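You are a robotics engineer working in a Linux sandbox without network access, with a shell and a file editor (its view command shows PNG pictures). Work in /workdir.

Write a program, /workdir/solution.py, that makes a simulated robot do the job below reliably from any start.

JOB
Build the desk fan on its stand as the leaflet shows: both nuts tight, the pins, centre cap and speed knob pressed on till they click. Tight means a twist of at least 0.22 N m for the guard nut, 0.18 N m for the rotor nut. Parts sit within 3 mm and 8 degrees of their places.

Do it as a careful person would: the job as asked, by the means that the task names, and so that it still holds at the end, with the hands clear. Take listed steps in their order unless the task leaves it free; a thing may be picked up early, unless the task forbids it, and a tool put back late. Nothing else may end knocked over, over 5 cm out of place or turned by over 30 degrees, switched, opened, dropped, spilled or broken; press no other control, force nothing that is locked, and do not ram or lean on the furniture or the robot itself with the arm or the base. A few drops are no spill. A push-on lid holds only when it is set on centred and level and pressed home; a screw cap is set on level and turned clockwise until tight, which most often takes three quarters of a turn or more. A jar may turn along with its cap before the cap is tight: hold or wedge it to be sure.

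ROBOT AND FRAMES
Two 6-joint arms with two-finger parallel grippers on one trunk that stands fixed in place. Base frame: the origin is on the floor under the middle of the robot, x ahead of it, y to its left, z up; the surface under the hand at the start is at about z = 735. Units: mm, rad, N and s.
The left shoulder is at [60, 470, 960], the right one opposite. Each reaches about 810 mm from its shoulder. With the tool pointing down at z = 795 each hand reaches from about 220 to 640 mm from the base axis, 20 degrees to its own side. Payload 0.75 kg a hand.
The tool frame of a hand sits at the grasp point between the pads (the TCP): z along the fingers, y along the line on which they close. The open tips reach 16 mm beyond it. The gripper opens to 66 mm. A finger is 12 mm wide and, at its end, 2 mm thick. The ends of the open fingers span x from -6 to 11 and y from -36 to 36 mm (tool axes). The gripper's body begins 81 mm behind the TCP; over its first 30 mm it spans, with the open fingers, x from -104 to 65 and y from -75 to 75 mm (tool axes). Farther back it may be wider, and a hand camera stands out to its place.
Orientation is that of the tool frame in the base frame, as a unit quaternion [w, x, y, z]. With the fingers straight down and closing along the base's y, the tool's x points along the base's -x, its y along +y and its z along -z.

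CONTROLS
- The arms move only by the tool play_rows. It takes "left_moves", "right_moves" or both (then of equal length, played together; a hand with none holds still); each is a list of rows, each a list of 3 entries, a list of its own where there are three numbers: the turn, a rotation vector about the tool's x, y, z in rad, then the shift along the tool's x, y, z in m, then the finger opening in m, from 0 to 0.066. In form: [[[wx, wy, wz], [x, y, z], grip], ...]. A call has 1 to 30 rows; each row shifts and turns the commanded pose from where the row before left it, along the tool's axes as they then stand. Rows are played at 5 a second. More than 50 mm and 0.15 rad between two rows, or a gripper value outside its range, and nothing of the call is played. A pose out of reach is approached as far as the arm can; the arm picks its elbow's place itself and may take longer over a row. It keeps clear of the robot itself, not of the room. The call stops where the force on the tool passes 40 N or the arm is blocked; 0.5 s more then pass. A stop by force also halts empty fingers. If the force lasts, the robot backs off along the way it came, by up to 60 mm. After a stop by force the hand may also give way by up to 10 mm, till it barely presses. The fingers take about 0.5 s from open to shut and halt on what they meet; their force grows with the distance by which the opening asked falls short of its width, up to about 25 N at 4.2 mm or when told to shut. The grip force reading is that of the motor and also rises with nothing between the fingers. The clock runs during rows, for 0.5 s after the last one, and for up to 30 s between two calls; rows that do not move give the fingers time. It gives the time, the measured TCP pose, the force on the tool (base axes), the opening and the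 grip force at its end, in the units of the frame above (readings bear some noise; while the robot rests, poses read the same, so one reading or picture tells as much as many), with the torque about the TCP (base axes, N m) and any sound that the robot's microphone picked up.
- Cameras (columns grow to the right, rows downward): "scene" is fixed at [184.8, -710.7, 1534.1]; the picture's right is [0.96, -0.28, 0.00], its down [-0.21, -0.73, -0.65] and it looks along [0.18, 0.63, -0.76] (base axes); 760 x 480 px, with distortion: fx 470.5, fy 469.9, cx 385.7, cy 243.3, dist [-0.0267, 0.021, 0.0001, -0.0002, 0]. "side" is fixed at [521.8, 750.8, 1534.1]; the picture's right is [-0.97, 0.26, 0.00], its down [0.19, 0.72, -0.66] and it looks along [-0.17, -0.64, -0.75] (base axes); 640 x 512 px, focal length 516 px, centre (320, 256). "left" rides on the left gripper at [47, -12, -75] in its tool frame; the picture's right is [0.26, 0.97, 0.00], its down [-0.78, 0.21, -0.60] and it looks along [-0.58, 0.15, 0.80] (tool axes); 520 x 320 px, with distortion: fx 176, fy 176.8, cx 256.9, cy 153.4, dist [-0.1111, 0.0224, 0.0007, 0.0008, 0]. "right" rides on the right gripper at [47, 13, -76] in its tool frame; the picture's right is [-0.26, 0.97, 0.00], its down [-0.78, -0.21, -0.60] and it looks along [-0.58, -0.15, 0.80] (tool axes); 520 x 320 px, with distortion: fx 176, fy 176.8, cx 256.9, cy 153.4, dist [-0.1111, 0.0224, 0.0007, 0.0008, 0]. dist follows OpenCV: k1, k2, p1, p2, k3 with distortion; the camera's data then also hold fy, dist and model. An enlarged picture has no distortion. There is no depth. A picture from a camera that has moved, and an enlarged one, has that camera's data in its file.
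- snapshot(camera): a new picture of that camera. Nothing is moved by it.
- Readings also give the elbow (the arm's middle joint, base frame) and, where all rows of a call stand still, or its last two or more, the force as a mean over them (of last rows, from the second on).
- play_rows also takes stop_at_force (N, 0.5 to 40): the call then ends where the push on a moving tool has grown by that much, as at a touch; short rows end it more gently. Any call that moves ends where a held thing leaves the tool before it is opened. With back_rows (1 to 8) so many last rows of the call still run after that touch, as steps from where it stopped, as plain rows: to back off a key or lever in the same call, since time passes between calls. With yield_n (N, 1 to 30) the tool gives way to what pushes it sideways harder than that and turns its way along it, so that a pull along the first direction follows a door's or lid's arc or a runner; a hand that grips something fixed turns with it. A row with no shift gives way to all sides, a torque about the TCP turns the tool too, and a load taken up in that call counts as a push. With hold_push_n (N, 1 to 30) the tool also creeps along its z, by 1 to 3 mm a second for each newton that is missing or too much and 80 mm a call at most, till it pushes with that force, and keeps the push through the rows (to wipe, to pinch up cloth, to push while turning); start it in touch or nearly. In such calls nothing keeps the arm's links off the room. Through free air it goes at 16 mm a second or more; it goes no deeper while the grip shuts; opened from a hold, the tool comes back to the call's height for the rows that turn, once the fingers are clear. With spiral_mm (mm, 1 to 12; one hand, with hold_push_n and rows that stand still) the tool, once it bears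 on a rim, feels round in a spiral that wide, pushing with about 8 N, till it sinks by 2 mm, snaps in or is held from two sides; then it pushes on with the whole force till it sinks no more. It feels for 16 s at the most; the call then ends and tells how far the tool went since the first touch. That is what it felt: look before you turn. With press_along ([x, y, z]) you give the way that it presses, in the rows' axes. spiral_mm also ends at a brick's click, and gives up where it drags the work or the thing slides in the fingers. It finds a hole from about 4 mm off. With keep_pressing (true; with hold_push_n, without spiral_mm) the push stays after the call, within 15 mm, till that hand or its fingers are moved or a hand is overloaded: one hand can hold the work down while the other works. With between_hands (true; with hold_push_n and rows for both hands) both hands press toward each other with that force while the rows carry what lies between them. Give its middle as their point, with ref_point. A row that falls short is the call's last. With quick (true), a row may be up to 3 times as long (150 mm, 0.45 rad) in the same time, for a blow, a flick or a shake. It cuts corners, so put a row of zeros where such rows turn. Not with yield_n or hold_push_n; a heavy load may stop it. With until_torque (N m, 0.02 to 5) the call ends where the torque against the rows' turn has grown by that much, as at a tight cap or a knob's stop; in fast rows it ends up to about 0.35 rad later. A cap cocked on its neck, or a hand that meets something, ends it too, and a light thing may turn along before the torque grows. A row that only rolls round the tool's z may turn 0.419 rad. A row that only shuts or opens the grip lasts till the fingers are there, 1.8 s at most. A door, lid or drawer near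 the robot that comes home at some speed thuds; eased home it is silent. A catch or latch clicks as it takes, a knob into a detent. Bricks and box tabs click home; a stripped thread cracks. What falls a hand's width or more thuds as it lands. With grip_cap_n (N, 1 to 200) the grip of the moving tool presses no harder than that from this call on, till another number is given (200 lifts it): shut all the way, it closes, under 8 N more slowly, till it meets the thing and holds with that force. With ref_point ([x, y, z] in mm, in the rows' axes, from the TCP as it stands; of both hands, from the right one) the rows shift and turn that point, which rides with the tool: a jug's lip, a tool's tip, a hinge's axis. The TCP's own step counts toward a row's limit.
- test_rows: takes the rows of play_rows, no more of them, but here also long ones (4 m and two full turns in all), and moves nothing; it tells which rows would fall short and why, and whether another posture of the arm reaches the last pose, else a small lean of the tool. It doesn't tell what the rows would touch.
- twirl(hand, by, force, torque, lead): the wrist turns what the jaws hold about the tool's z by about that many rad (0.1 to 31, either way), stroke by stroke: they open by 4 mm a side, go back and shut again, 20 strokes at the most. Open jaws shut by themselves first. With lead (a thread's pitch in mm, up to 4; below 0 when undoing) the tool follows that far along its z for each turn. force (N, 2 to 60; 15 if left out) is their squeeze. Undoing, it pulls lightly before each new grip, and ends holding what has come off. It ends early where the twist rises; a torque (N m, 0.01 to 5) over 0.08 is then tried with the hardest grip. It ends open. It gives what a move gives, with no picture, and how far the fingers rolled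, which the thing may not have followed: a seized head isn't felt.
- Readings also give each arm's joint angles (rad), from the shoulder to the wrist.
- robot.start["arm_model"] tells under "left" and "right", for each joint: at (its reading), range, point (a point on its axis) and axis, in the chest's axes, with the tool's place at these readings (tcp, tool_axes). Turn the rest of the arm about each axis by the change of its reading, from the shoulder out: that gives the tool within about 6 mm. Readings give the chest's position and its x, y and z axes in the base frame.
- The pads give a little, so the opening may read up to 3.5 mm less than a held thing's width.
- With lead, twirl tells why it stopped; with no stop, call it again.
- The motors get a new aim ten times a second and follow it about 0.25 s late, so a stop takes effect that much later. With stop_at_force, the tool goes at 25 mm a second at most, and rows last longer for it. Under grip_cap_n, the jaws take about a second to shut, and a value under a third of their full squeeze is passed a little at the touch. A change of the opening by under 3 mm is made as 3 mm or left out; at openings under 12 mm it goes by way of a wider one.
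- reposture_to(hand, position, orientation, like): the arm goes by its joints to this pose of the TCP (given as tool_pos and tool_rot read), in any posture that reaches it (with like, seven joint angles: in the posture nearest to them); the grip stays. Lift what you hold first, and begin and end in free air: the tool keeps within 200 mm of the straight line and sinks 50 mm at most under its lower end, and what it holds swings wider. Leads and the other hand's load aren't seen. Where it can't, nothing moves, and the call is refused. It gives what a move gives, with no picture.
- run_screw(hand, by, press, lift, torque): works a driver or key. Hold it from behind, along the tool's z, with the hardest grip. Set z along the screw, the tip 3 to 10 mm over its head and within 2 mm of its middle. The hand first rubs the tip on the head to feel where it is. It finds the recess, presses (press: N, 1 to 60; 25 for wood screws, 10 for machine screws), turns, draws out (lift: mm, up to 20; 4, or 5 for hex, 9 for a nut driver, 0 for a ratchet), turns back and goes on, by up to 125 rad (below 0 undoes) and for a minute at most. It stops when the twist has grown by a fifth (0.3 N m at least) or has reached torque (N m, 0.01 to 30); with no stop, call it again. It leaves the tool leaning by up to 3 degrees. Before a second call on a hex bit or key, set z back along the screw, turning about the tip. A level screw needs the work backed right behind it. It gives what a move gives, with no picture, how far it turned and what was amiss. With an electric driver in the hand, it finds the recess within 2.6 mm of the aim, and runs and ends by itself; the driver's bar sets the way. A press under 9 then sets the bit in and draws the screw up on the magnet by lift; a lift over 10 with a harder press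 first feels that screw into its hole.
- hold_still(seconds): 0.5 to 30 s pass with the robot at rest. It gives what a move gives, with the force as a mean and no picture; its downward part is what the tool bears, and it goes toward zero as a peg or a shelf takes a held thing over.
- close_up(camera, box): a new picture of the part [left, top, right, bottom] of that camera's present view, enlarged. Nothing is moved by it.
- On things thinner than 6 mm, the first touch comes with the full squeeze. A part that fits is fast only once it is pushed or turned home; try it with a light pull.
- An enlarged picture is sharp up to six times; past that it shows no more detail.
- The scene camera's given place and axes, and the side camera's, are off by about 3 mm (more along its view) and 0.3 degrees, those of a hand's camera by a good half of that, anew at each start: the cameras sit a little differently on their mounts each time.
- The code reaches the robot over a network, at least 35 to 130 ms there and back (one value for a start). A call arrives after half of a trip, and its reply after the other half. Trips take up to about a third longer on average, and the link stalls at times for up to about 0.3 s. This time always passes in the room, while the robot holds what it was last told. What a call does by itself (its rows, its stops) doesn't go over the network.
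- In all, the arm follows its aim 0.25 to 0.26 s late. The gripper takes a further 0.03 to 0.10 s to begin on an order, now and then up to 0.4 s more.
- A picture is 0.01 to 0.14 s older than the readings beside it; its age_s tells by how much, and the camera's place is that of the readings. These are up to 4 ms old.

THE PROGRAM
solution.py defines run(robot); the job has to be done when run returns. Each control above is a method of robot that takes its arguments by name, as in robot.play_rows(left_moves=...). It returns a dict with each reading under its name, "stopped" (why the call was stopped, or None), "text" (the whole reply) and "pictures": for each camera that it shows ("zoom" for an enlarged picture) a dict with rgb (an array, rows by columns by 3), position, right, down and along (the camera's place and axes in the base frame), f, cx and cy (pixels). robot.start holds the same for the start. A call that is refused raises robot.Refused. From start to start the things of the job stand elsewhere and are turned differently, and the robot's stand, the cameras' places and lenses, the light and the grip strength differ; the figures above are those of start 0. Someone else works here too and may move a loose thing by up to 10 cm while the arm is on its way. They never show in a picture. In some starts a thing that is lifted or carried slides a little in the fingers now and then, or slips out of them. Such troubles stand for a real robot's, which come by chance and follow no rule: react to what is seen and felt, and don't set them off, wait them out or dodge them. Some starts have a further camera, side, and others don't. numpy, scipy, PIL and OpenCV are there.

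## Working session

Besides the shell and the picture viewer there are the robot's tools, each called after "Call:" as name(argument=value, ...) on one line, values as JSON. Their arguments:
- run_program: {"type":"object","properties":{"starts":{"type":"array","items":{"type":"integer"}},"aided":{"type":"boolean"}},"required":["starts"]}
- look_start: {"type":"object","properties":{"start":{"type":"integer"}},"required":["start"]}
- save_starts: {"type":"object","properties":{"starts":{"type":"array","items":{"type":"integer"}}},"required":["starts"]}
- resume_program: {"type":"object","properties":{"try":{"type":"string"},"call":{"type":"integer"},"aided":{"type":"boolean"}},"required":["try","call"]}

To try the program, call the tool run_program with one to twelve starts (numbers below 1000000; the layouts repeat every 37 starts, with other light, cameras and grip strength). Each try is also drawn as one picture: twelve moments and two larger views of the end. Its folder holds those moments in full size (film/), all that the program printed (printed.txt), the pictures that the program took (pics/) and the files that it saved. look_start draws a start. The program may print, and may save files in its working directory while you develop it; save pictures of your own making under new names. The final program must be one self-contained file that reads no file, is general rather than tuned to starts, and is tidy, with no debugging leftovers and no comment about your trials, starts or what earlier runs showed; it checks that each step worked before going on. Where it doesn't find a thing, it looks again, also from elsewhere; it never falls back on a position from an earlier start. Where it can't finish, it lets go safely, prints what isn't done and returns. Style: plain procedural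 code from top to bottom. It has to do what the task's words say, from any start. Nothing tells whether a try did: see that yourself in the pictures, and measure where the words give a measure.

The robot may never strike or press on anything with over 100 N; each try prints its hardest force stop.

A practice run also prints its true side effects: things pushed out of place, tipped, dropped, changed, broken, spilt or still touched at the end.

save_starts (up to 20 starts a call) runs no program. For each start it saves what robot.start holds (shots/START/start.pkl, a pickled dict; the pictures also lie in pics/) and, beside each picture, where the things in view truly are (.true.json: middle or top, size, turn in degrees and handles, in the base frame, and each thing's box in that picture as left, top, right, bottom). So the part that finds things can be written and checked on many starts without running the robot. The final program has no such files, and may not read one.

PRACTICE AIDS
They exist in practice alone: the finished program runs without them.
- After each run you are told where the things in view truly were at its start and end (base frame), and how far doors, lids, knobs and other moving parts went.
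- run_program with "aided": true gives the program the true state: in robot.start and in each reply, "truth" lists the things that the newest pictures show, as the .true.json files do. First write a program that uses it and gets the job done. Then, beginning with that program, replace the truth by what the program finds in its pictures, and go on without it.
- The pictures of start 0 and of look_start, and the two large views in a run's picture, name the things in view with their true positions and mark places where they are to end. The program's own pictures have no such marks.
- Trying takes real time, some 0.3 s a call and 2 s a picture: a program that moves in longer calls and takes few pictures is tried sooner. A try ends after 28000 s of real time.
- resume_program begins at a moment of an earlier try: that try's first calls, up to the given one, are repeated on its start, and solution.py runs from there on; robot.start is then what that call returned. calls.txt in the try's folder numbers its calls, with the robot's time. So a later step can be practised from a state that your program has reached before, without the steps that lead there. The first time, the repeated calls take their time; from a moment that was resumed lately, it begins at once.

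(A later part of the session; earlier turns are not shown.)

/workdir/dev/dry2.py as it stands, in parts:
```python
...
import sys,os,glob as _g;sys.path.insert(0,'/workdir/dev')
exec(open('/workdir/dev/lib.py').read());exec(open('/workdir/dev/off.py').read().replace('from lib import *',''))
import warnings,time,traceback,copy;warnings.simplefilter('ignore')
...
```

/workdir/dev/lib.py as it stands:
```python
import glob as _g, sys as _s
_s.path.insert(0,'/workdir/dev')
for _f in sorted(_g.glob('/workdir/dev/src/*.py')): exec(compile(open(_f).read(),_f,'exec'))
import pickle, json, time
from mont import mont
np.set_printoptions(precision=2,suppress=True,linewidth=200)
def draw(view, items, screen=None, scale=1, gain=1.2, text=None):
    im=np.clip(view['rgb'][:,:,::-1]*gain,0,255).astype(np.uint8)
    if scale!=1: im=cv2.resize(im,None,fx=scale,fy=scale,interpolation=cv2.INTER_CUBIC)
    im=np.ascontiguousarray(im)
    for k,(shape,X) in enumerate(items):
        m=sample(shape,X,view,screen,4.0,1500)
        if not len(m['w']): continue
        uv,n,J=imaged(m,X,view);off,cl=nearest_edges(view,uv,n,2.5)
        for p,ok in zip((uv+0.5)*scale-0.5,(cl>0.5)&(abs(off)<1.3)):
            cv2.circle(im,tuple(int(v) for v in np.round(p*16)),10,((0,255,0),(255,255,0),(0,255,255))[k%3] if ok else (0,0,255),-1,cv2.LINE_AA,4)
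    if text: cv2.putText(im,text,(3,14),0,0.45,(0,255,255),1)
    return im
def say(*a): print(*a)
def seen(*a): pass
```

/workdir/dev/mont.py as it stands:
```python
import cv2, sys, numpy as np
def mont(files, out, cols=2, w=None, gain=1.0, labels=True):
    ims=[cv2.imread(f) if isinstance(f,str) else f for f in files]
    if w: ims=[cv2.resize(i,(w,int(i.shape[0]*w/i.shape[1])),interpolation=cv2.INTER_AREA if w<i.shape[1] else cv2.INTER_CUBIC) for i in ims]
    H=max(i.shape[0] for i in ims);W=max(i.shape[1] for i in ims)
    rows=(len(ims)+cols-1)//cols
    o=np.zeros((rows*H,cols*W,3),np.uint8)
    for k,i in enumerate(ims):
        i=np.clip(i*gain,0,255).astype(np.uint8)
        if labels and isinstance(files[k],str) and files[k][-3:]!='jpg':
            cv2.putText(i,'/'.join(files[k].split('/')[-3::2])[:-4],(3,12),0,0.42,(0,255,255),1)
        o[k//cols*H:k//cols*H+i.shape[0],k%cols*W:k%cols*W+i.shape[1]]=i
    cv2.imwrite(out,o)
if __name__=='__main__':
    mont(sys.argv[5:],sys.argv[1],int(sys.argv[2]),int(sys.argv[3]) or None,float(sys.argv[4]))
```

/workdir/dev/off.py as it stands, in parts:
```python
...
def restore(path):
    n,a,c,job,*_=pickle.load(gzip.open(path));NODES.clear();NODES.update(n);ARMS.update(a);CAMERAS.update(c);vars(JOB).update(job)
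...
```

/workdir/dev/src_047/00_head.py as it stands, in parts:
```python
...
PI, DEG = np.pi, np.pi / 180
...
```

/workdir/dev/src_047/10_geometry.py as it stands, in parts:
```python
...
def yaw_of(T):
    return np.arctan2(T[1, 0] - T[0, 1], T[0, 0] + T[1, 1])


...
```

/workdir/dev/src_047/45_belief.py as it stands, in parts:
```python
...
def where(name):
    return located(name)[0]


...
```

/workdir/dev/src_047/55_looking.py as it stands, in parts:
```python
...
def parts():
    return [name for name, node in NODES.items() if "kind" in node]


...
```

Call:
run_program(starts=[44,16,11,13,49,8,116,17,74,77,80,93], aided=true)

```text
start 44: the program ran to its end; ended at 1446 s after 1373 calls; force stops 0; side effects: none; picture: runs/047_start44/film.png
truly, at the start (base frame, mm): fan stand middle [574.0, -161.0, 818.0], turned -77.0 degrees; rear guard middle [656.0, 176.0, 757.0], turned 112.0 degrees; brass spacer middle [336.0, -68.0, 740.0], turned 141.0 degrees; rotor hub middle [625.0, -18.0, 744.0], turned 131.0 degrees; fan blade middle [383.0, -149.0, 748.0], turned 56.0 degrees; fan blade middle [456.0, -314.0, 748.0], turned -164.0 degrees; fan blade middle [300.0, -440.0, 748.0], turned 68.0 degrees; fan blade middle [430.0, -425.0, 748.0], turned -85.0 degrees; hub cover middle [342.0, 98.0, 742.0], turned -51.0 degrees; front guard middle [586.0, -459.0, 768.0], turned 2.0 degrees; guard nut middle [260.0, -6.0, 741.0], turned 62.0 degrees; rotor nut middle [516.0, 18.0, 745.0], turned -13.0 degrees; guard pin middle [355.0, -255.0, 742.0], turned -176.0 degrees; guard pin middle [452.0, -486.0, 742.0], turned 11.0 degrees; guard pin middle [374.0, -468.0, 742.0], turned 39.0 degrees; guard pin middle [348.0, -505.0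, 742.0], turned 176.0 degrees
truly, at the end (base frame, mm): fan stand middle [401.0, -159.0, 818.0], turned 14.0 degrees; rear guard middle [392.0, -126.0, 852.0], turned 105.0 degrees; brass spacer middle [392.0, -126.0, 851.0], turned 95.0 degrees; rotor hub middle [392.0, -125.0, 865.0], turned -170.0 degrees; fan blade middle [389.0, -79.0, 873.0], turned 99.0 degrees; fan blade middle [346.0, -129.0, 873.0], turned -168.0 degrees; fan blade middle [396.0, -171.0, 873.0], turned -78.0 degrees; fan blade middle [438.0, -121.0, 873.0], turned 12.0 degrees; hub cover middle [393.0, -126.0, 881.0], turned -82.0 degrees; front guard middle [392.0, -125.0, 904.0], turned 15.0 degrees; guard nut middle [392.0, -125.0, 839.0], turned 66.0 degrees; rotor nut middle [392.0, -125.0, 899.0], turned -109.0 degrees; guard pin middle [442.0, -39.0, 881.0], turned 62.0 degrees; guard pin middle [478.0, -176.0, 881.0], turned -60.0 degrees; guard pin middle [305.0, -75.0, 881.0], turned 171.0 degrees; guard pin middle [341.0, -212.0, 880.0], turned -95.0 degrees
The fan is built.

start 16: the program ran to its end; ended at 1684 s after 1662 calls; force stops 0; side effects: none; picture: runs/047_start16/film.png
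truly, at the start (base frame, mm): fan stand middle [445.0, 36.0, 818.0], turned -92.0 degrees; rear guard middle [480.0, 280.0, 757.0], turned -90.0 degrees; brass spacer middle [315.0, 165.0, 740.0], turned 81.0 degrees; rotor hub middle [308.0, 248.0, 744.0], turned 84.0 degrees; fan blade middle [276.0, -83.0, 748.0], turned -122.0 degrees; fan blade middle [279.0, 9.0, 748.0], turned 70.0 degrees; fan blade middle [278.0, -226.0, 748.0], turned -78.0 degrees; fan blade middle [347.0, -224.0, 748.0], turned -95.0 degrees; hub cover middle [296.0, 342.0, 742.0], turned 40.0 degrees; front guard middle [531.0, -164.0, 768.0], turned -4.0 degrees; guard nut middle [308.0, 516.0, 741.0], turned 28.0 degrees; rotor nut middle [233.0, 169.0, 745.0], turned -76.0 degrees; guard pin middle [432.0, -293.0, 742.0], turned -134.0 degrees; guard pin middle [372.0, -111.0, 742.0], turned -18.0 degrees; guard pin middle [479.0, -350.0, 742.0], turned -17.0 degrees; guard pin middle [379.0, -68.0, 742.0], turned 161.0 degrees
truly, at the end (base frame, mm): fan stand middle [305.0, 29.0, 818.0], turned 168.0 degrees; rear guard middle [298.0, -5.0, 852.0], turned -102.0 degrees; brass spacer middle [298.0, -6.0, 851.0], turned -83.0 degrees; rotor hub middle [298.0, -5.0, 865.0], turned 73.0 degrees; fan blade middle [280.0, -48.0, 873.0], turned -107.0 degrees; fan blade middle [340.0, -22.0, 873.0], turned -17.0 degrees; fan blade middle [315.0, 38.0, 873.0], turned 74.0 degrees; fan blade middle [255.0, 12.0, 873.0], turned 164.0 degrees; hub cover middle [297.0, -5.0, 881.0], turned 109.0 degrees; front guard middle [299.0, -5.0, 904.0], turned -12.0 degrees; guard nut middle [298.0, -5.0, 839.0], turned -43.0 degrees; rotor nut middle [298.0, -5.0, 899.0], turned -107.0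 degrees; guard pin middle [215.0, -60.0, 880.0], turned -143.0 degrees; guard pin middle [244.0, 78.0, 880.0], turned -165.0 degrees; guard pin middle [353.0, -89.0, 880.0], turned -79.0 degrees; guard pin middle [382.0, 49.0, 881.0], turned 59.0 degrees
The fan is built.

start 11: the program ran to its end; ended at 965 s after 1030 calls; force stops 0; side effects: none; picture: runs/047_start11/film.png
truly, at the start (base frame, mm): fan stand middle [493.0, 45.0, 818.0], turned -98.0 degrees; rear guard middle [481.0, 404.0, 757.0], turned 3.0 degrees; brass spacer middle [288.0, 260.0, 740.0], turned 60.0 degrees; rotor hub middle [398.0, 265.0, 744.0], turned -86.0 degrees; fan blade middle [299.0, 94.0, 748.0], turned 62.0 degrees; fan blade middle [291.0, 7.0, 748.0], turned -10.0 degrees; fan blade middle [260.0, -167.0, 748.0], turned -162.0 degrees; fan blade middle [349.0, -186.0, 748.0], turned -90.0 degrees; hub cover middle [335.0, 353.0, 742.0], turned 173.0 degrees; front guard middle [510.0, -182.0, 768.0], turned -161.0 degrees; guard nut middle [233.0, 197.0, 741.0], turned 167.0 degrees; rotor nut middle [240.0, 339.0, 745.0], turned 138.0 degrees; guard pin middle [494.0, -363.0, 742.0], turned 104.0 degrees; guard pin middle [329.0, -274.0, 742.0], turned 160.0 degrees; guard pin middle [434.0, -351.0, 742.0], turned -51.0 degrees; guard pin middle [220.0, 32.0, 742.0], turned 92.0 degrees
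truly, at the end (base frame, mm): fan stand middle [296.0, 74.0, 818.0], turned -179.0 degrees; rear guard middle [296.0, 39.0, 852.0], turned -90.0 degrees; brass spacer middle [296.0, 39.0, 851.0], turned 24.0 degrees; rotor hub middle [296.0, 39.0, 865.0], turned -88.0 degrees; fan blade middle [298.0, 85.0, 872.0], turned 92.0 degrees; fan blade middle [262.0, -71.0, 748.0], turned -20.0 degrees; fan blade middle [250.0, 42.0, 872.0], turned -178.0 degrees; fan blade middle [293.0, -7.0, 873.0], turned -88.0 degrees; hub cover middle [335.0, 353.0, 742.0], turned 173.0 degrees; front guard middle [510.0, -182.0, 768.0], turned -161.0 degrees; guard nut middle [296.0, 39.0, 839.0], turned -146.0 degrees; rotor nut middle [240.0, 339.0, 745.0], turned 138.0 degrees; guard pin middle [494.0, -363.0, 742.0], turned 104.0 degrees; guard pin middle [329.0, -274.0, 742.0], turned 160.0 degrees; guard pin middle [434.0, -351.0, 742.0], turned -51.0 degrees; guard pin middle [321.0, 211.0, 742.0], turned -55.0 degrees
Stopped because no way to bring the blade 4 to its place. Not done: blade 4, cover, rotor nut, front guard, pin 1, pin 2, pin 3, pin 4, cap.

start 13: the program ran to its end; ended at 1418 s after 1384 calls; force stops 0; side effects: none; picture: runs/047_start13/film.png
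truly, at the start (base frame, mm): fan stand middle [358.0, 96.0, 818.0], turned 87.0 degrees; rear guard middle [538.0, 321.0, 757.0], turned -102.0 degrees; brass spacer middle [498.0, -29.0, 740.0], turned -123.0 degrees; rotor hub middle [345.0, 282.0, 744.0], turned -91.0 degrees; fan blade middle [342.0, -193.0, 748.0], turned 2.0 degrees; fan blade middle [626.0, 114.0, 748.0], turned -40.0 degrees; fan blade middle [623.0, 26.0, 748.0], turned -11.0 degrees; fan blade middle [535.0, 103.0, 748.0], turned 125.0 degrees; hub cover middle [499.0, 492.0, 742.0], turned 29.0 degrees; front guard middle [528.0, -160.0, 768.0], turned -93.0 degrees; guard nut middle [362.0, 497.0, 741.0], turned -154.0 degrees; rotor nut middle [282.0, 585.0, 745.0], turned 39.0 degrees; guard pin middle [338.0, -75.0, 742.0], turned -160.0 degrees; guard pin middle [281.0, -96.0, 742.0], turned 105.0 degrees; guard pin middle [400.0, -19.0, 742.0], turned 93.0 degrees; guard pin middle [558.0, -335.0, 742.0], turned 126.0 degrees
truly, at the end (base frame, mm): fan stand middle [354.0, 99.0, 818.0], turned 83.0 degrees; rear guard middle [320.0, 104.0, 852.0], turned 173.0 degrees; brass spacer middle [319.0, 103.0, 851.0], turned -94.0 degrees; rotor hub middle [320.0, 104.0, 865.0], turned 168.0 degrees; fan blade middle [364.0, 91.0, 873.0], turned -10.0 degrees; fan blade middle [307.0, 59.0, 873.0], turned -100.0 degrees; fan blade middle [276.0, 118.0, 873.0], turned 169.0 degrees; fan blade middle [333.0, 148.0, 873.0], turned 79.0 degrees; hub cover middle [320.0, 104.0, 881.0], turned -33.0 degrees; front guard middle [320.0, 103.0, 904.0], turned -97.0 degrees; guard nut middle [320.0, 104.0, 839.0], turned 173.0 degrees; rotor nut middle [320.0, 104.0, 899.0], turned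 -53.0 degrees; guard pin middle [382.0, 26.0, 880.0], turned -51.0 degrees; guard pin middle [399.0, 166.0, 881.0], turned 53.0 degrees; guard pin middle [242.0, 42.0, 880.0], turned -164.0 degrees; guard pin middle [258.0, 182.0, 880.0], turned 85.0 degrees
The fan is built.

start 49: the program ran to its end; ended at 1671 s after 1452 calls; force stops 0; side effects: none; picture: runs/047_start49/film.png
truly, at the start (base frame, mm): fan stand middle [526.0, -4.0, 818.0], turned 73.0 degrees; rear guard middle [510.0, 221.0, 757.0], turned -80.0 degrees; brass spacer middle [336.0, 166.0, 740.0], turned -140.0 degrees; rotor hub middle [319.0, 459.0, 744.0], turned -73.0 degrees; fan blade middle [565.0, -392.0, 748.0], turned -7.0 degrees; fan blade middle [289.0, -304.0, 748.0], turned 7.0 degrees; fan blade middle [287.0, 6.0, 748.0], turned 154.0 degrees; fan blade middle [301.0, -77.0, 748.0], turned -166.0 degrees; hub cover middle [254.0, 317.0, 742.0], turned -73.0 degrees; front guard middle [523.0, -217.0, 768.0], turned -87.0 degrees; guard nut middle [327.0, 109.0, 741.0], turned -86.0 degrees; rotor nut middle [235.0, 136.0, 745.0], turned -85.0 degrees; guard pin middle [376.0, -297.0, 742.0], turned -139.0 degrees; guard pin middle [429.0, -414.0, 742.0], turned -45.0 degrees; guard pin middle [367.0, -134.0, 742.0], turned 153.0 degrees; guard pin middle [223.0, -370.0, 742.0], turned 37.0 degrees
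truly, at the end (base frame, mm): fan stand middle [285.0, -34.0, 818.0], turned 169.0 degrees; rear guard middle [277.0, -68.0, 852.0], turned -100.0 degrees; brass spacer middle [278.0, -69.0, 851.0], turned 117.0 degrees; rotor hub middle [278.0, -69.0, 865.0], turned 75.0 degrees; fan blade middle [235.0, -53.0, 873.0], turned 165.0 degrees; fan blade middle [321.0, -85.0, 873.0], turned -15.0 degrees; fan blade middle [294.0, -26.0, 873.0], turned 75.0 degrees; fan blade middle [262.0, -112.0, 873.0], turned -105.0 degrees; hub cover middle [279.0, -69.0, 881.0], turned -4.0 degrees; front guard middle [278.0, -67.0, 904.0], turned -10.0 degrees; guard nut middle [278.0, -69.0, 839.0], turned 121.0 degrees; rotor nut middle [278.0, -69.0, 899.0], turned -17.0 degrees; guard pin middle [195.0, -125.0, 880.0], turned 176.0 degrees; guard pin middle [334.0, -151.0, 880.0], turned -86.0 degrees; guard pin middle [221.0, 14.0, 880.0], turned 148.0 degrees; guard pin middle [360.0, -12.0, 881.0], turned -66.0 degrees
The fan is built.

start 8: the program ran to its end; ended at 1489 s after 1584 calls; force stops 0; side effects: none; picture: runs/047_start8/film.png
truly, at the start (base frame, mm): fan stand middle [601.0, 117.0, 818.0], turned 82.0 degrees; rear guard middle [611.0, 362.0, 757.0], turned -179.0 degrees; brass spacer middle [491.0, 425.0, 740.0], turned -102.0 degrees; rotor hub middle [418.0, 283.0, 744.0], turned -119.0 degrees; fan blade middle [319.0, -33.0, 748.0], turned 82.0 degrees; fan blade middle [609.0, -68.0, 748.0], turned 32.0 degrees; fan blade middle [392.0, -243.0, 748.0], turned -126.0 degrees; fan blade middle [408.0, -90.0, 748.0], turned -160.0 degrees; hub cover middle [364.0, 469.0, 742.0], turned -10.0 degrees; front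 guard middle [631.0, -227.0, 768.0], turned -87.0 degrees; guard nut middle [434.0, 176.0, 741.0], turned -67.0 degrees; rotor nut middle [338.0, 148.0, 745.0], turned 122.0 degrees; guard pin middle [478.0, -443.0, 742.0], turned -161.0 degrees; guard pin middle [489.0, -246.0, 742.0], turned 147.0 degrees; guard pin middle [323.0, -112.0, 742.0], turned 91.0 degrees; guard pin middle [394.0, -330.0, 742.0], turned 59.0 degrees
truly, at the end (base frame, mm): fan stand middle [424.0, 121.0, 818.0], turned 74.0 degrees; rear guard middle [390.0, 130.0, 852.0], turned 164.0 degrees; brass spacer middle [390.0, 130.0, 851.0], turned -119.0 degrees; rotor hub middle [391.0, 130.0, 865.0], turned -17.0 degrees; fan blade middle [433.0, 112.0, 873.0], turned -17.0 degrees; fan blade middle [409.0, 172.0, 873.0], turned 72.0 degrees; fan blade middle [373.0, 88.0, 873.0], turned -107.0 degrees; fan blade middle [349.0, 148.0, 873.0], turned 163.0 degrees; hub cover middle [390.0, 130.0, 881.0], turned -56.0 degrees; front guard middle [391.0, 130.0, 904.0], turned -16.0 degrees; guard nut middle [391.0, 130.0, 839.0], turned -63.0 degrees; rotor nut middle [391.0, 130.0, 899.0], turned -67.0 degrees; guard pin middle [477.0, 179.0, 880.0], turned 65.0 degrees; guard pin middle [439.0, 43.0, 880.0], turned -83.0 degrees; guard pin middle [341.0, 218.0, 880.0], turned 116.0 degrees; guard pin middle [303.0, 81.0, 881.0], turned -163.0 degrees
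The fan is built.

start 116: the program ran to its end; ended at 1619 s after 1738 calls; force stops 0; side effects: none; picture: runs/047_start116/film.png
truly, at the start (base frame, mm): fan stand middle [463.0, 79.0, 818.0], turned -89.0 degrees; rear guard middle [539.0, 296.0, 757.0], turned -178.0 degrees; brass spacer middle [512.0, 511.0, 740.0], turned 9.0 degrees; rotor hub middle [310.0, 401.0, 744.0], turned 155.0 degrees; fan blade middle [325.0, -45.0, 748.0], turned 80.0 degrees; fan blade middle [604.0, -52.0, 748.0], turned -14.0 degrees; fan blade middle [292.0, -176.0, 748.0], turned -85.0 degrees; fan blade middle [514.0, -346.0, 748.0], turned -74.0 degrees; hub cover middle [270.0, 230.0, 742.0], turned 150.0 degrees; front guard middle [535.0, -190.0, 768.0], turned -90.0 degrees; guard nut middle [305.0, 102.0, 741.0], turned -175.0 degrees; rotor nut middle [385.0, 225.0, 745.0], turned 25.0 degrees; guard pin middle [383.0, -144.0, 742.0], turned 20.0 degrees; guard pin middle [347.0, -259.0, 742.0], turned -177.0 degrees; guard pin middle [290.0, -248.0, 742.0], turned -139.0 degrees; guard pin middle [414.0, -42.0, 742.0], turned -26.0 degrees
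truly, at the end (base frame, mm): fan stand middle [346.0, -1.0, 818.0], turned 172.0 degrees; rear guard middle [340.0, -35.0, 852.0], turned 172.0 degrees; brass spacer middle [340.0, -36.0, 851.0], turned -150.0 degrees; rotor hub middle [340.0, -36.0, 865.0], turned -13.0 degrees; fan blade middle [384.0, -50.0, 873.0], turned -12.0 degrees; fan blade middle [297.0, -21.0, 873.0], turned 168.0 degrees; fan blade middle [327.0, -80.0, 873.0], turned -101.0 degrees; fan blade middle [356.0, 8.0, 873.0], turned 77.0 degrees; hub cover middle [341.0, -35.0, 881.0], turned -140.0 degrees; front guard middle [340.0, -36.0, 904.0], turned -98.0 degrees; guard nut middle [340.0, -36.0, 839.0], turned -111.0 degrees; rotor nut middle [340.0, -36.0, 899.0], turned 51.0 degrees; guard pin middle [260.0, -95.0, 880.0], turned 167.0 degrees; guard pin middle [400.0, -115.0, 881.0], turned -74.0 degrees; guard pin middle [420.0, 25.0, 880.0], turned 75.0 degrees; guard pin middle [280.0, 45.0, 881.0], turned 169.0 degrees
The fan is built.

start 17: the program ran to its end; ended at 1812 s after 1721 calls; force stops 0; side effects: none; picture: runs/047_start17/film.png
truly, at the start (base frame, mm): fan stand middle [443.0, 54.0, 818.0], turned 12.0 degrees; rear guard middle [550.0, 307.0, 757.0], turned -160.0 degrees; brass spacer middle [578.0, 1.0, 740.0], turned -30.0 degrees; rotor hub middle [290.0, 406.0, 744.0], turned -130.0 degrees; fan blade middle [299.0, 125.0, 748.0], turned 15.0 degrees; fan blade middle [271.0, -80.0, 748.0], turned 171.0 degrees; fan blade middle [280.0, 12.0, 748.0], turned 154.0 degrees; fan blade middle [278.0, -256.0, 748.0], turned 142.0 degrees; hub cover middle [384.0, 364.0, 742.0], turned -76.0 degrees; front guard middle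 [529.0, -203.0, 768.0], turned -149.0 degrees; guard nut middle [381.0, 230.0, 741.0], turned -102.0 degrees; rotor nut middle [432.0, 545.0, 745.0], turned 143.0 degrees; guard pin middle [532.0, -358.0, 742.0], turned -42.0 degrees; guard pin middle [293.0, -169.0, 742.0], turned -131.0 degrees; guard pin middle [226.0, -331.0, 742.0], turned 124.0 degrees; guard pin middle [230.0, -393.0, 742.0], turned 116.0 degrees
truly, at the end (base frame, mm): fan stand middle [370.0, 152.0, 818.0], turned 58.0 degrees; rear guard middle [340.0, 170.0, 852.0], turned 147.0 degrees; brass spacer middle [340.0, 170.0, 851.0], turned -104.0 degrees; rotor hub middle [340.0, 170.0, 865.0], turned 54.0 degrees; fan blade middle [309.0, 136.0, 873.0], turned -127.0 degrees; fan blade middle [305.0, 200.0, 873.0], turned 145.0 degrees; fan blade middle [374.0, 140.0, 873.0], turned -36.0 degrees; fan blade middle [370.0, 205.0, 873.0], turned 56.0 degrees; hub cover middle [340.0, 170.0, 881.0], turned -116.0 degrees; front guard middle [339.0, 170.0, 904.0], turned -33.0 degrees; guard nut middle [340.0, 170.0, 839.0], turned -108.0 degrees; rotor nut middle [340.0, 170.0, 899.0], turned 60.0 degrees; guard pin middle [361.0, 72.0, 880.0], turned -101.0 degrees; guard pin middle [318.0, 267.0, 881.0], turned 56.0 degrees; guard pin middle [438.0, 191.0, 880.0], turned 35.0 degrees; guard pin middle [242.0, 148.0, 880.0], turned -135.0 degrees
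The fan is built.

start 74: the program ran to its end; ended at 1527 s after 1584 calls; force stops 0; side effects: none; picture: runs/047_start74/film.png
truly, at the start (base frame, mm): fan stand middle [450.0, 24.0, 818.0], turned -94.0 degrees; rear guard middle [512.0, 266.0, 757.0], turned -5.0 degrees; brass spacer middle [333.0, 172.0, 740.0], turned -119.0 degrees; rotor hub middle [255.0, 195.0, 744.0], turned -121.0 degrees; fan blade middle [299.0, -197.0, 748.0], turned 170.0 degrees; fan blade middle [242.0, -32.0, 748.0], turned 174.0 degrees; fan blade middle [267.0, -298.0, 748.0], turned 94.0 degrees; fan blade middle [345.0, -300.0, 748.0], turned -135.0 degrees; hub cover middle [338.0, 239.0, 742.0], turned 80.0 degrees; front guard middle [502.0, -241.0, 768.0], turned 81.0 degrees; guard nut middle [271.0, 80.0, 741.0], turned -67.0 degrees; rotor nut middle [402.0, 477.0, 745.0], turned -87.0 degrees; guard pin middle [356.0, -121.0, 742.0], turned -12.0 degrees; guard pin middle [294.0, -439.0, 742.0], turned -80.0 degrees; guard pin middle [222.0, -367.0, 742.0], turned -114.0 degrees; guard pin middle [453.0, -434.0, 742.0], turned -142.0 degrees
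truly, at the end (base frame, mm): fan stand middle [321.0, 9.0, 818.0], turned 115.0 degrees; rear guard middle [288.0, -6.0, 852.0], turned -65.0 degrees; brass spacer middle [290.0, -6.0, 851.0], turned -36.0 degrees; rotor hub middle [289.0, -6.0, 865.0], turned -70.0 degrees; fan blade middle [245.0, -18.0, 873.0], turned -158.0 degrees; fan blade middle [277.0, 39.0, 873.0], turned 112.0 degrees; fan blade middle [334.0, 6.0, 873.0], turned 20.0 degrees; fan blade middle [301.0, -50.0, 873.0], turned -68.0 degrees; hub cover middle [289.0, -6.0, 881.0], turned 48.0 degrees; front guard middle [288.0, -5.0, 904.0], turned 115.0 degrees; guard nut middle [289.0, -6.0, 839.0], turned -91.0 degrees; rotor nut middle [289.0, -6.0, 899.0], turned -171.0 degrees; guard pin middle [322.0, 88.0, 880.0], turned 73.0 degrees; guard pin middle [254.0, -100.0, 880.0], turned -79.0 degrees; guard pin middle [382.0, -39.0, 880.0], turned -65.0 degrees; guard pin middle [194.0, 28.0, 880.0], turned -167.0 degrees
The fan is built.

start 77: the program ran to its end; ended at 1582 s after 1557 calls; force stops 0; side effects: none; picture: runs/047_start77/film.png
truly, at the start (base frame, mm): fan stand middle [552.0, 16.0, 818.0], turned -102.0 degrees; rear guard middle [588.0, 244.0, 757.0], turned -90.0 degrees; brass spacer middle [493.0, -114.0, 740.0], turned -95.0 degrees; rotor hub middle [307.0, 154.0, 744.0], turned 88.0 degrees; fan blade middle [327.0, 16.0, 748.0], turned -17.0 degrees; fan blade middle [336.0, -99.0, 748.0], turned 9.0 degrees; fan blade middle [263.0, -195.0, 748.0], turned 88.0 degrees; fan blade middle [383.0, -226.0, 748.0], turned 41.0 degrees; hub cover middle [341.0, 327.0, 742.0], turned -105.0 degrees; front guard middle [552.0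, -277.0, 768.0], turned -3.0 degrees; guard nut middle [394.0, 98.0, 741.0], turned -178.0 degrees; rotor nut middle [389.0, 224.0, 745.0], turned 58.0 degrees; guard pin middle [409.0, -301.0, 742.0], turned -111.0 degrees; guard pin middle [508.0, -436.0, 742.0], turned 148.0 degrees; guard pin middle [268.0, -311.0, 742.0], turned -7.0 degrees; guard pin middle [294.0, -275.0, 742.0], turned -80.0 degrees
truly, at the end (base frame, mm): fan stand middle [362.0, -75.0, 818.0], turned -102.0 degrees; rear guard middle [397.0, -83.0, 852.0], turned -102.0 degrees; brass spacer middle [397.0, -83.0, 851.0], turned -48.0 degrees; rotor hub middle [397.0, -83.0, 865.0], turned 74.0 degrees; fan blade middle [415.0, -40.0, 873.0], turned 73.0 degrees; fan blade middle [354.0, -66.0, 873.0], turned 164.0 degrees; fan blade middle [380.0, -126.0, 873.0], turned -104.0 degrees; fan blade middle [439.0, -99.0, 873.0], turned -16.0 degrees; hub cover middle [397.0, -83.0, 881.0], turned -42.0 degrees; front guard middle [397.0, -83.0, 904.0], turned -12.0 degrees; guard nut middle [397.0, -83.0, 839.0], turned -157.0 degrees; rotor nut middle [397.0, -83.0, 899.0], turned 63.0 degrees; guard pin middle [452.0, -167.0, 880.0], turned -56.0 degrees; guard pin middle [481.0, -29.0, 880.0], turned 55.0 degrees; guard pin middle [313.0, -138.0, 880.0], turned -176.0 degrees; guard pin middle [342.0, 1.0, 880.0], turned -177.0 degrees
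The fan is built.

start 80: the program ran to its end; ended at 1527 s after 1680 calls; force stops 0; side effects: none; picture: runs/047_start80/film.png
truly, at the start (base frame, mm): fan stand middle [509.0, 18.0, 818.0], turned -176.0 degrees; rear guard middle [539.0, 385.0, 757.0], turned -54.0 degrees; brass spacer middle [291.0, 405.0, 740.0], turned 42.0 degrees; rotor hub middle [355.0, 95.0, 744.0], turned -124.0 degrees; fan blade middle [366.0, -1.0, 748.0], turned -42.0 degrees; fan blade middle [291.0, 5.0, 748.0], turned -89.0 degrees; fan blade middle [374.0, -103.0, 748.0], turned 67.0 degrees; fan blade middle [388.0, -231.0, 748.0], turned -91.0 degrees; hub cover middle [356.0, 261.0, 742.0], turned -48.0 degrees; front guard middle [538.0, -195.0, 768.0], turned -87.0 degrees; guard nut middle [264.0, 164.0, 741.0], turned 76.0 degrees; rotor nut middle [292.0, 493.0, 745.0], turned -65.0 degrees; guard pin middle [485.0, -333.0, 742.0], turned -141.0 degrees; guard pin middle [277.0, -265.0, 742.0], turned 145.0 degrees; guard pin middle [391.0, -396.0, 742.0], turned 47.0 degrees; guard pin middle [601.0, -326.0, 742.0], turned -176.0 degrees
truly, at the end (base frame, mm): fan stand middle [389.0, 100.0, 818.0], turned 175.0 degrees; rear guard middle [387.0, 66.0, 852.0], turned -94.0 degrees; brass spacer middle [386.0, 65.0, 851.0], turned 75.0 degrees; rotor hub middle [386.0, 65.0, 865.0], turned -99.0 degrees; fan blade middle [431.0, 53.0, 873.0], turned -9.0 degrees; fan blade middle [375.0, 21.0, 873.0], turned -99.0 degrees; fan blade middle [342.0, 77.0, 873.0], turned 171.0 degrees; fan blade middle [398.0, 110.0, 873.0], turned 81.0 degrees; hub cover middle [386.0, 65.0, 881.0], turned -72.0 degrees; front guard middle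 [387.0, 66.0, 904.0], turned -94.0 degrees; guard nut middle [386.0, 65.0, 839.0], turned 61.0 degrees; rotor nut middle [386.0, 65.0, 899.0], turned -127.0 degrees; guard pin middle [462.0, 131.0, 880.0], turned 80.0 degrees; guard pin middle [321.0, 141.0, 881.0], turned 103.0 degrees; guard pin middle [452.0, -10.0, 880.0], turned -68.0 degrees; guard pin middle [311.0, 0.0, 880.0], turned 169.0 degrees
The fan is built.

start 93: the program ran to its end; ended at 1490 s after 1680 calls; force stops 1, the hardest at 40 N; side effects: none; picture: runs/047_start93/film.png
truly, at the start (base frame, mm): fan stand middle [594.0, 84.0, 818.0], turned 91.0 degrees; rear guard middle [602.0, 326.0, 757.0], turned -99.0 degrees; brass spacer middle [419.0, 34.0, 740.0], turned 114.0 degrees; rotor hub middle [439.0, 113.0, 744.0], turned 39.0 degrees; fan blade middle [297.0, -126.0, 748.0], turned -49.0 degrees; fan blade middle [327.0, -21.0, 748.0], turned 93.0 degrees; fan blade middle [287.0, 156.0, 748.0], turned -75.0 degrees; fan blade middle [403.0, -181.0, 748.0], turned 148.0 degrees; hub cover middle [302.0, 322.0, 742.0], turned 79.0 degrees; front guard middle [565.0, -123.0, 768.0], turned -102.0 degrees; guard nut middle [419.0, 344.0, 741.0], turned -118.0 degrees; rotor nut middle [416.0, 549.0, 745.0], turned -173.0 degrees; guard pin middle [420.0, -79.0, 742.0], turned -134.0 degrees; guard pin middle [298.0, -240.0, 742.0], turned -56.0 degrees; guard pin middle [584.0, -261.0, 742.0], turned 0.0 degrees; guard pin middle [349.0, -342.0, 742.0], turned 137.0 degrees
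truly, at the end (base frame, mm): fan stand middle [388.0, 142.0, 818.0], turned 74.0 degrees; rear guard middle [354.0, 151.0, 852.0], turned -107.0 degrees; brass spacer middle [355.0, 151.0, 851.0], turned 135.0 degrees; rotor hub middle [355.0, 152.0, 865.0], turned 69.0 degrees; fan blade middle [333.0, 111.0, 873.0], turned -111.0 degrees; fan blade middle [314.0, 173.0, 873.0], turned 157.0 degrees; fan blade middle [375.0, 193.0, 873.0], turned 70.0 degrees; fan blade middle [396.0, 132.0, 873.0], turned -19.0 degrees; hub cover middle [354.0, 152.0, 881.0], turned 157.0 degrees; front guard middle [354.0, 150.0, 904.0], turned -107.0 degrees; guard nut middle [355.0, 152.0, 839.0], turned -147.0 degrees; rotor nut middle [355.0, 152.0, 899.0], turned 127.0 degrees; guard pin middle [266.0, 105.0, 880.0], turned -143.0 degrees; guard pin middle [401.0, 63.0, 881.0], turned -50.0 degrees; guard pin middle [443.0, 198.0, 880.0], turned 39.0 degrees; guard pin middle [308.0, 240.0, 881.0], turned 74.0 degrees
The fan is built.
```

```bash
cd /workdir; grep -l "NO SIDE" runs/047_start*/log.txt | tr '\n' ' '; echo; dev/TT 047 | cut -c1-170 | head -80; echo; grep -v "  see\|  seed\|bear" runs/047_start11/log.txt | grep -E "SITE|SLID|ASIDE|PLAN|=====|TROUBLE|CHECKPOINT blade" | cut -c1-170 | tail -60
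```

```text
runs/047_start11/log.txt runs/047_start13/log.txt runs/047_start17/log.txt runs/047_start44/log.txt runs/047_start49/log.txt runs/047_start77/log.txt 
047_start11 [stand ] 51.8 c64 TROUBLE the blade 4 is not where it was
047_start11 [guard nut] 342.6 c293 LOW -9.33412832697752
047_start11 [blade 4] 774.7 c742 TROUBLE the blade 4 is not where it was
047_start11 [blade 4] 815.6 c784 TROUBLE no way to bring the blade 4 to its place
047_start11 [blade 4] 842.1 c824 TROUBLE no way to bring the blade 4 to its place
047_start11 [blade 4] 865.1 c864 TROUBLE no way to bring the blade 4 to its place
047_start11 [blade 4] 887.8 c904 TROUBLE no way to bring the blade 4 to its place
047_start11 [blade 4] 910.4 c944 TROUBLE no way to bring the blade 4 to its place
047_start11 [blade 4] 933.1 c984 TROUBLE no way to bring the blade 4 to its place
047_start11 [blade 4] 955.6 c1024 TROUBLE no way to bring the blade 4 to its place
047_start116 [blade 2] 699.1 c709 TROUBLE the fingers did not close on the blade 2
047_start13 [rear guard] 195.3 c171 LOW -15.906138868263952
047_start13 [guard nut] 240.8 c216 TROUBLE the guard nut is not where it was
047_start16 [stand ] 76.4 c82 LOW -13.230641675106199
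047_start16 [stand ] 108.5 c106 LOW -13.478479884405488
047_start16 [pin 4] 1531.4 c1492 LOW -10.283897040487432
047_start17 [knob ] 184.1 c156 TROUBLE the knob is not where it was
047_start17 [pin 2] 1335.0 c1277 LOW -12.965227660215646
047_start17 [pin 2] 1336.0 c1284 TROUBLE the pin 2 does not sit right
047_start17 [pin 4] 1593.0 c1517 TROUBLE the pin 4 is not where it was
047_start44 [rotor nut] 819.6 c812 LOW -11.785191852134858
047_start49 [cap ] 1664.3 c1448 LOW -11.161894316562893
047_start74 [cover ] 804.0 c881 LOW -12.987067080414818
047_start77 [stand ] 68.1 c80 LOW -13.569092907186246
047_start77 [rear guard] 264.4 c235 TROUBLE the rear guard does not sit right
047_start8 [pin 1] 1166.8 c1237 LOW -12.872132915729253
047_start93 [stand ] 69.5 c83 LOW -10.532468325429136
047_start93 [stand ] 93.7 c102 LOW -11.532325172235801
047_start93 [stand ] 116.2 c120 LOW -11.680003612257565
047_start93 [stand ] 142.6 c138 < play_rows stopped in row 1 (left hand): F at 40 N 

   0.0 c0 ===== stand
  38.9 c61 SITE [531.23  37.7 ] -98 -> [334.  20.] -165 cost [21.4  inf 20.4] [1.11]
  38.9 c61 ASIDE blade 4 left cost 2.10 [480. 231. 735.]
  51.8 c64 TROUBLE the blade 4 is not where it was
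  63.6 c97 SITE [531.1   37.26] -98 -> [314.  20.] -165 cost [21.15   inf 20.41] [1.11]
  63.6 c97 ASIDE blade 3 left cost 1.87 [484. 187. 735.]
  94.8 c112 ASIDE pin 1 left cost 7.67 [326. 210. 741.]
 133.6 c128 PLAN approach left cost 0.57 27.999999999999993
 184.5 c150 SLID [-1.01 -6.6  -0.01  0.   -0.    0.05]
 184.5 c150 ===== knob
 184.5 c150 PLAN knob left cost 0.42 True [292. 136. 755.] tilt [0. 0.]
 219.1 c192 ===== rear guard
 219.1 c192 ASIDE guard nut left cost 2.84 [474. 110. 735.]
 244.7 c208 PLAN rear guard left cost 0.05 True [315.  28. 830.] tilt [0. 0.]
 285.3 c250 ===== guard nut
 285.3 c250 PLAN guard nut left cost 0.05 True [315.  28. 833.] tilt [0. 0.]
 527.3 c440 ===== spacer
 527.3 c440 PLAN spacer left cost 0.25 True [302.  35. 846.] tilt [0. 0.]
 576.2 c498 ===== hub
 576.2 c498 PLAN hub left cost 0.05 True [302.  35. 856.] tilt [0. 0.]
 620.0 c555 ===== blade 1
 620.0 c555 PLAN blade 1 right cost 0.60 True [302.  19. 860.] tilt [15. 15.]
 657.6 c610 CHECKPOINT blade 1 real 1033
 657.6 c610 ===== blade 2
 657.6 c610 PLAN blade 2 right cost 1.25 True [285.  34. 860.] tilt [15. 15.]
 697.1 c666 CHECKPOINT blade 2 real 1098
 697.1 c666 ===== blade 3
 697.1 c666 PLAN blade 3 left cost 0.54 True [301.  52. 860.] tilt [15. 15.]
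 766.8 c738 CHECKPOINT blade 3 real 1216
 766.8 c738 ===== blade 4
 766.8 c738 PLAN blade 4 right cost 3.66 True [317.  38. 860.] tilt [0. 0.]
 774.7 c742 TROUBLE the blade 4 is not where it was
 809.3 c781 PLAN approach right cost 0.28 15.000000000000018
 815.6 c784 PLAN blade 4 left cost inf True [317.  38. 860.] tilt [0. 0.]
 815.6 c784 TROUBLE no way to bring the blade 4 to its place
 842.1 c824 PLAN blade 4 left cost inf True [316.  38. 860.] tilt [0. 0.]
 842.1 c824 TROUBLE no way to bring the blade 4 to its place
 865.1 c864 PLAN blade 4 left cost inf True [316.  38. 860.] tilt [0. 0.]
 865.1 c864 TROUBLE no way to bring the blade 4 to its place
 887.8 c904 PLAN blade 4 left cost inf True [316.  38. 860.] tilt [0. 0.]
 887.8 c904 TROUBLE no way to bring the blade 4 to its place
 910.4 c944 PLAN blade 4 left cost inf True [316.  38. 860.] tilt [0. 0.]
 910.4 c944 TROUBLE no way to bring the blade 4 to its place
 933.1 c984 PLAN blade 4 left cost inf True [316.  38. 860.] tilt [0. 0.]
 933.1 c984 TROUBLE no way to bring the blade 4 to its place
 955.6 c1024 PLAN blade 4 left cost inf True [316.  38. 860.] tilt [0. 0.]
 955.6 c1024 TROUBLE no way to bring the blade 4 to its place
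```

```bash
cd /workdir; sed -n '/===== blade 4/,$p' runs/047_start11/log.txt | cut -c1-150 | head -48; cat dev/off.py
```

```text
 766.8 c738 ===== blade 4
 766.8 c738 PLAN blade 4 right cost 3.66 True [317.  38. 860.] tilt [0. 0.]
 774.7 c741   see 371 right blade 4 m0.12 n225 s5 BAD [1.3 9.  0.6] [-0.   0.1 -1.7]
 774.7 c742 SEARCH blade 4 right old m0.12 n243 best m0.18 n47 [12.03 35.48  6.75] lean 89
 774.7 c742   see 372 right blade 4 m0.18 n47 s0  [12.  35.5  6.8] [46.9 80.2 42.7]
 774.7 c742 TROUBLE the blade 4 is not where it was
 789.7 c749   see 373 scene stand m0.90 n313 s0  [ 0.2 -0.9 -0.9] [-0. -0.  0.]
 789.7 c750   see 374 scene rear guard m0.94 n741 s1  [-0.1  0.9  0.8] [ 0.1 -0.  -0. ]
 789.7 c751   see 375 scene front guard m0.88 n632 s1  [-0.3  1.3  0.6] [-0.  0.  0.]
 789.7 c752   see 376 scene cover m0.97 n208 s0  [-0.1  0.6  0.7] [-0.1 -0.   1. ]
 789.7 c753   see 377 scene cap m0.97 n144 s0  [-0.1  1.6  2.8] [0.1 0.1 0.7]
 789.7 c754   see 378 scene rotor nut m0.85 n87 s0  [-0.  -0.2 -0.3] [ 0.1  0.1 -0.8]
 789.7 c755   see 379 scene pin 1 m0.89 n60 s1  [-0.4  1.4  0.4] [-0.2  0.8  0.2]
 789.7 c756   see 380 scene pin 2 m0.00 n1 s0 BAD [ 0.  -0.1 -0. ] [-0. -0. -0.]
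 789.7 c757   see 381 scene pin 3 m0.92 n39 s0  [ 0.5 -3.4 -1.9] [ 0.7  0.1 -0.1]
 789.7 c758   see 382 scene pin 4 m0.73 n33 s0  [ 0.5 -2.4 -1.3] [0.4 0.6 0.1]
 789.7 c758 GONE ['pin 2', 'blade 4']
 789.7 c768   seed blade [ 239. -174.  744.] 0.25 69
 789.7 c768   seed blade [ 295. -216.  744.] 0.25 64
 789.7 c768   seed blade [ 240. -135.  744.] 0.3 58
 801.2 c775   seed blade [ 345. -145.  744.] 0.14 62
 801.2 c775   seed blade [512. 159. 744.] 0.0 8
 809.3 c781   seed blade [277. -75. 744.] 0.94 101
 809.3 c781   seed pin [ 327. -274.  741.] 0.89 20
 809.3 c781 PLAN approach right cost 0.28 15.000000000000018
 815.6 c783 SEARCH blade 4 right old m0.96 n183 best m0.97 n184 [ 0.12 -0.1  -0.05] lean 0
 815.6 c783   see 383 right blade 4 m0.97 n184 s0  [ 0.1 -0.1 -0.1] [ 0.1 -0.2 -0.2]
 815.6 c784   see 384 right blade 4 m0.93 n305 s1  [0.4 0.6 0.7] [ 0.2 -0.2 -0.2]
 815.6 c784 PLAN blade 4 left cost inf True [317.  38. 860.] tilt [0. 0.]
 815.6 c784 TROUBLE no way to bring the blade 4 to its place
 828.7 c791   see 385 scene stand m0.90 n314 s0  [ 0.1 -1.  -0.9] [-0. -0.  0.]
 828.7 c792   see 386 scene rear guard m0.94 n741 s1  [-0.1  0.8  0.8] [ 0.1 -0.  -0. ]
 828.7 c793   see 387 scene front guard m0.87 n631 s1  [-0.3  1.3  0.7] [-0.  0. -0.]
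 828.7 c794   see 388 scene cover m0.97 n208 s0  [-0.1  0.6  0.7] [-0.1 -0.   0.5]
 828.7 c795   see 389 scene cap m0.96 n144 s0  [-0.1  1.5  2.6] [0.1 0.1 0.6]
 828.7 c796   see 390 scene rotor nut m0.84 n87 s0  [-0.  -0.3 -0.3] [ 0.1  0.1 -0.6]
 828.7 c797   see 391 scene pin 1 m0.89 n59 s0  [-0.1  0.6  0.6] [-0.1  0.5  0.1]
 828.7 c798   see 392 scene pin 2 m0.00 n0 s0 BAD [0. 0. 0.] [0. 0. 0.]
 828.7 c799   see 393 scene pin 3 m0.92 n39 s0  [ 0.5 -3.2 -1.7] [ 0.5 -0.  -0.1]
 828.7 c800   see 394 scene pin 4 m0.70 n33 s0  [ 0.5 -2.5 -1.3] [0.4 0.2 0.1]
 828.7 c801   see 395 scene blade 4 m0.72 n32 s2  [-0.7 -1.3  0.2] [-0.  -0.   0.1]
 828.7 c801 GONE ['pin 2']
 842.1 c824   seed pin [ 327. -274.  741.] 0.89 19
 842.1 c824 PLAN blade 4 left cost inf True [316.  38. 860.] tilt [0. 0.]
 842.1 c824 TROUBLE no way to bring the blade 4 to its place
 851.8 c831   see 396 scene stand m0.90 n314 s0  [ 0.1 -1.  -1. ] [-0. -0.  0.]
 851.8 c832   see 397 scene rear guard m0.95 n741 s1  [-0.1  0.8  0.8] [ 0.1 -0.  -0.1]
 851.8 c833   see 398 scene front guard m0.88 n633 s0  [-0.3  1.1  0.6] [-0.  0. -0.]
# offline: restore a checkpoint and stub the robot
from lib import *
import gzip
def restore(path):
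    n,a,c,job,*_=pickle.load(gzip.open(path));NODES.clear();NODES.update(n);ARMS.update(a);CAMERAS.update(c);vars(JOB).update(job)
def plot(items=(),name='a'):
    im=np.dstack([JOB.ground*90+40]*3).astype(np.uint8)
    for n in parts():
        cv2.polylines(im,[footprint(shape_of(n),where(n))],True,(0,255,255),1);cv2.putText(im,n,tuple(footprint(shape_of(n),where(n))[0,0]),0,0.4,(255,255,255),1)
    for s,X in list(JOB.walls)+list(items): cv2.polylines(im,[footprint(s,X)],True,(0,0,255),1)
    return im
def pic(path):
    j=json.load(open(path[:-3]+'json'));j['rgb']=cv2.imread(path)[:,:,::-1].copy();return j
def last_scan(run,cam='scene'):
    fs=sorted(glob.glob(run+'/pics/*_zoom.png'));X=where(cam+' camera');t=[]
    for f in fs[::-1]:
        j=json.load(open(f[:-3]+'json'))
        if norm(np.array(j['position'])-X[:3,3])<20: t.append(view_of(pic(f),X))
        elif t: break
    return top_view(cam,X[:3,3],t[:10])
import glob
```

```bash
cd /workdir; sed -n '1,/===== knob/p' runs/047_start11/log.txt | grep -E "blade|GONE|SEARCH|PLAN|ASIDE|TROUBLE|seed pin" | cut -c1-150 | head -60; cd dev; cat > /tmp/t1.py <<'EOF'
import sys;sys.path.insert(0,'/workdir/dev')
exec(open('/workdir/dev/lib.py').read());exec(open('/workdir/dev/off.py').read().replace('from lib import *',''))
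np.set_printoptions(precision=1,linewidth=200,suppress=True)
for ck in ('survey','stand','blade_3'):
    restore(f'/workdir/runs/047_start11/ck_{ck}.pkl.gz');print(ck,[(n,where(n)[:3,3],round(yaw_of(where(n))/DEG)) for n in parts() if n.startswith('blade')])
EOF
python /tmp/t1.py
```

```text
  38.9 c51   seed blade [273. 507. 744.] 0.11 86
  38.9 c51   seed blade [308. 104. 744.] 0.87 108
  38.9 c51   seed blade [ 350. -193.  744.] 0.95 117
  38.9 c51   seed blade [ 251. -191.  744.] 0.89 135
  38.9 c51   seed blade [308.   3. 744.] 0.8 107
  38.9 c51   seed blade [278.   6. 744.] 0.31 123
  38.9 c51   seed pin [223.  37. 741.] 0.96 24
  38.9 c51   seed pin [ 496. -355.  741.] 0.8 25
  38.9 c51   seed pin [ 443. -365.  741.] 0.86 29
  38.9 c51   seed pin [ 326. -269.  741.] 0.93 27
  38.9 c61 ASIDE blade 4 left cost 2.10 [480. 231. 735.]
  51.8 c63   see 022 left blade 4 m0.04 n178 s0 BAD [-0.2 -0.6  0.1] [ 0.  -0.   0.7]
  51.8 c64 SEARCH blade 4 left old m0.04 n168 best m0.57 n9 [17.39 27.05 13.87] lean 106
  51.8 c64   see 023 left blade 4 m0.57 n9 s0  [17.4 27.1 13.9] [ 99.1 -40.3   3.7]
  51.8 c64 TROUBLE the blade 4 is not where it was
  63.6 c75   see 028 scene blade 1 m0.88 n189 s0  [-0.1  2.   1.2] [-0.2  0.  -0.1]
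  63.6 c76   see 029 scene blade 2 m0.91 n232 s0  [0.1 1.4 0.9] [-0.2 -0.  -0.3]
  63.6 c77   see 030 scene blade 3 m0.95 n237 s0  [-0.1  0.7  0.6] [-0.  -0.1 -0.1]
  63.6 c87 GONE ['blade 4']
  63.6 c97   seed blade [ 251. -191.  744.] 0.36 69
  63.6 c97   seed blade [ 247. -160.  744.] 0.88 137
  63.6 c97 ASIDE blade 3 left cost 1.87 [484. 187. 735.]
  79.2 c99   see 041 left blade 3 m0.87 n254 s3  [-1.2  0.7  2. ] [-0.4  0.2 -0.4]
  80.8 c101   see 042 left blade 3 m0.93 n235 s1  [-0.5  0.1  0.8] [-0.1  0.   0.1]
  83.8 c103 grip blade 3 5.7 [0.65 0.87 0.29]
  85.4 c105   see 043 left blade 3 m0.89 n188 s1  [-0.7 -1.   0.7] [ 0.1 -0.   0.1]
  88.1 c107   see 044 left blade 3 m0.87 n198 s0  [-0.1  0.   0.2] [-0.2 -0.1 -0.1]
  94.8 c112   see 045 left blade 3 m0.91 n250 s1  [-0.1  0.1 -0.2] [-0.3  0.2  0.1]
  94.8 c112 ASIDE pin 1 left cost 7.67 [326. 210. 741.]
 133.6 c128 PLAN approach left cost 0.57 27.999999999999993
 137.3 c130 SEARCH blade 4 left old m0.37 n231 best m0.88 n235 [-2.6   0.54  2.83] lean 0
 137.3 c130   see 051 left blade 4 m0.88 n235 s0  [-2.6  0.5  2.8] [-0.3  0.2 -0.5]
survey [('blade 1', array([ 357. , -160.7,  735. ]), -90), ('blade 2', array([ 291.7, -166.3,  735. ]), -162), ('blade 3', array([284.4,  68.1, 735. ]), 62), ('blade 4', array([267.3,  13.9, 735. ]), -10)]
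stand [('blade 1', array([ 357.4, -160. ,  735. ]), -90), ('blade 2', array([ 292.2, -165.6,  735. ]), -162), ('blade 3', array([484.9, 184.5, 735. ]), 62), ('blade 4', array([ 289.9, -169.3,  735. ]), -162)]
blade_3 [('blade 1', array([300.6,  20.3, 860.1]), -87), ('blade 2', array([282.7,  36.4, 860.4]), -178), ('blade 3', array([298.7,  53.9, 860.6]), 92), ('blade 4', array([ 289.1, -168.1,  735. ]), -162)]
```

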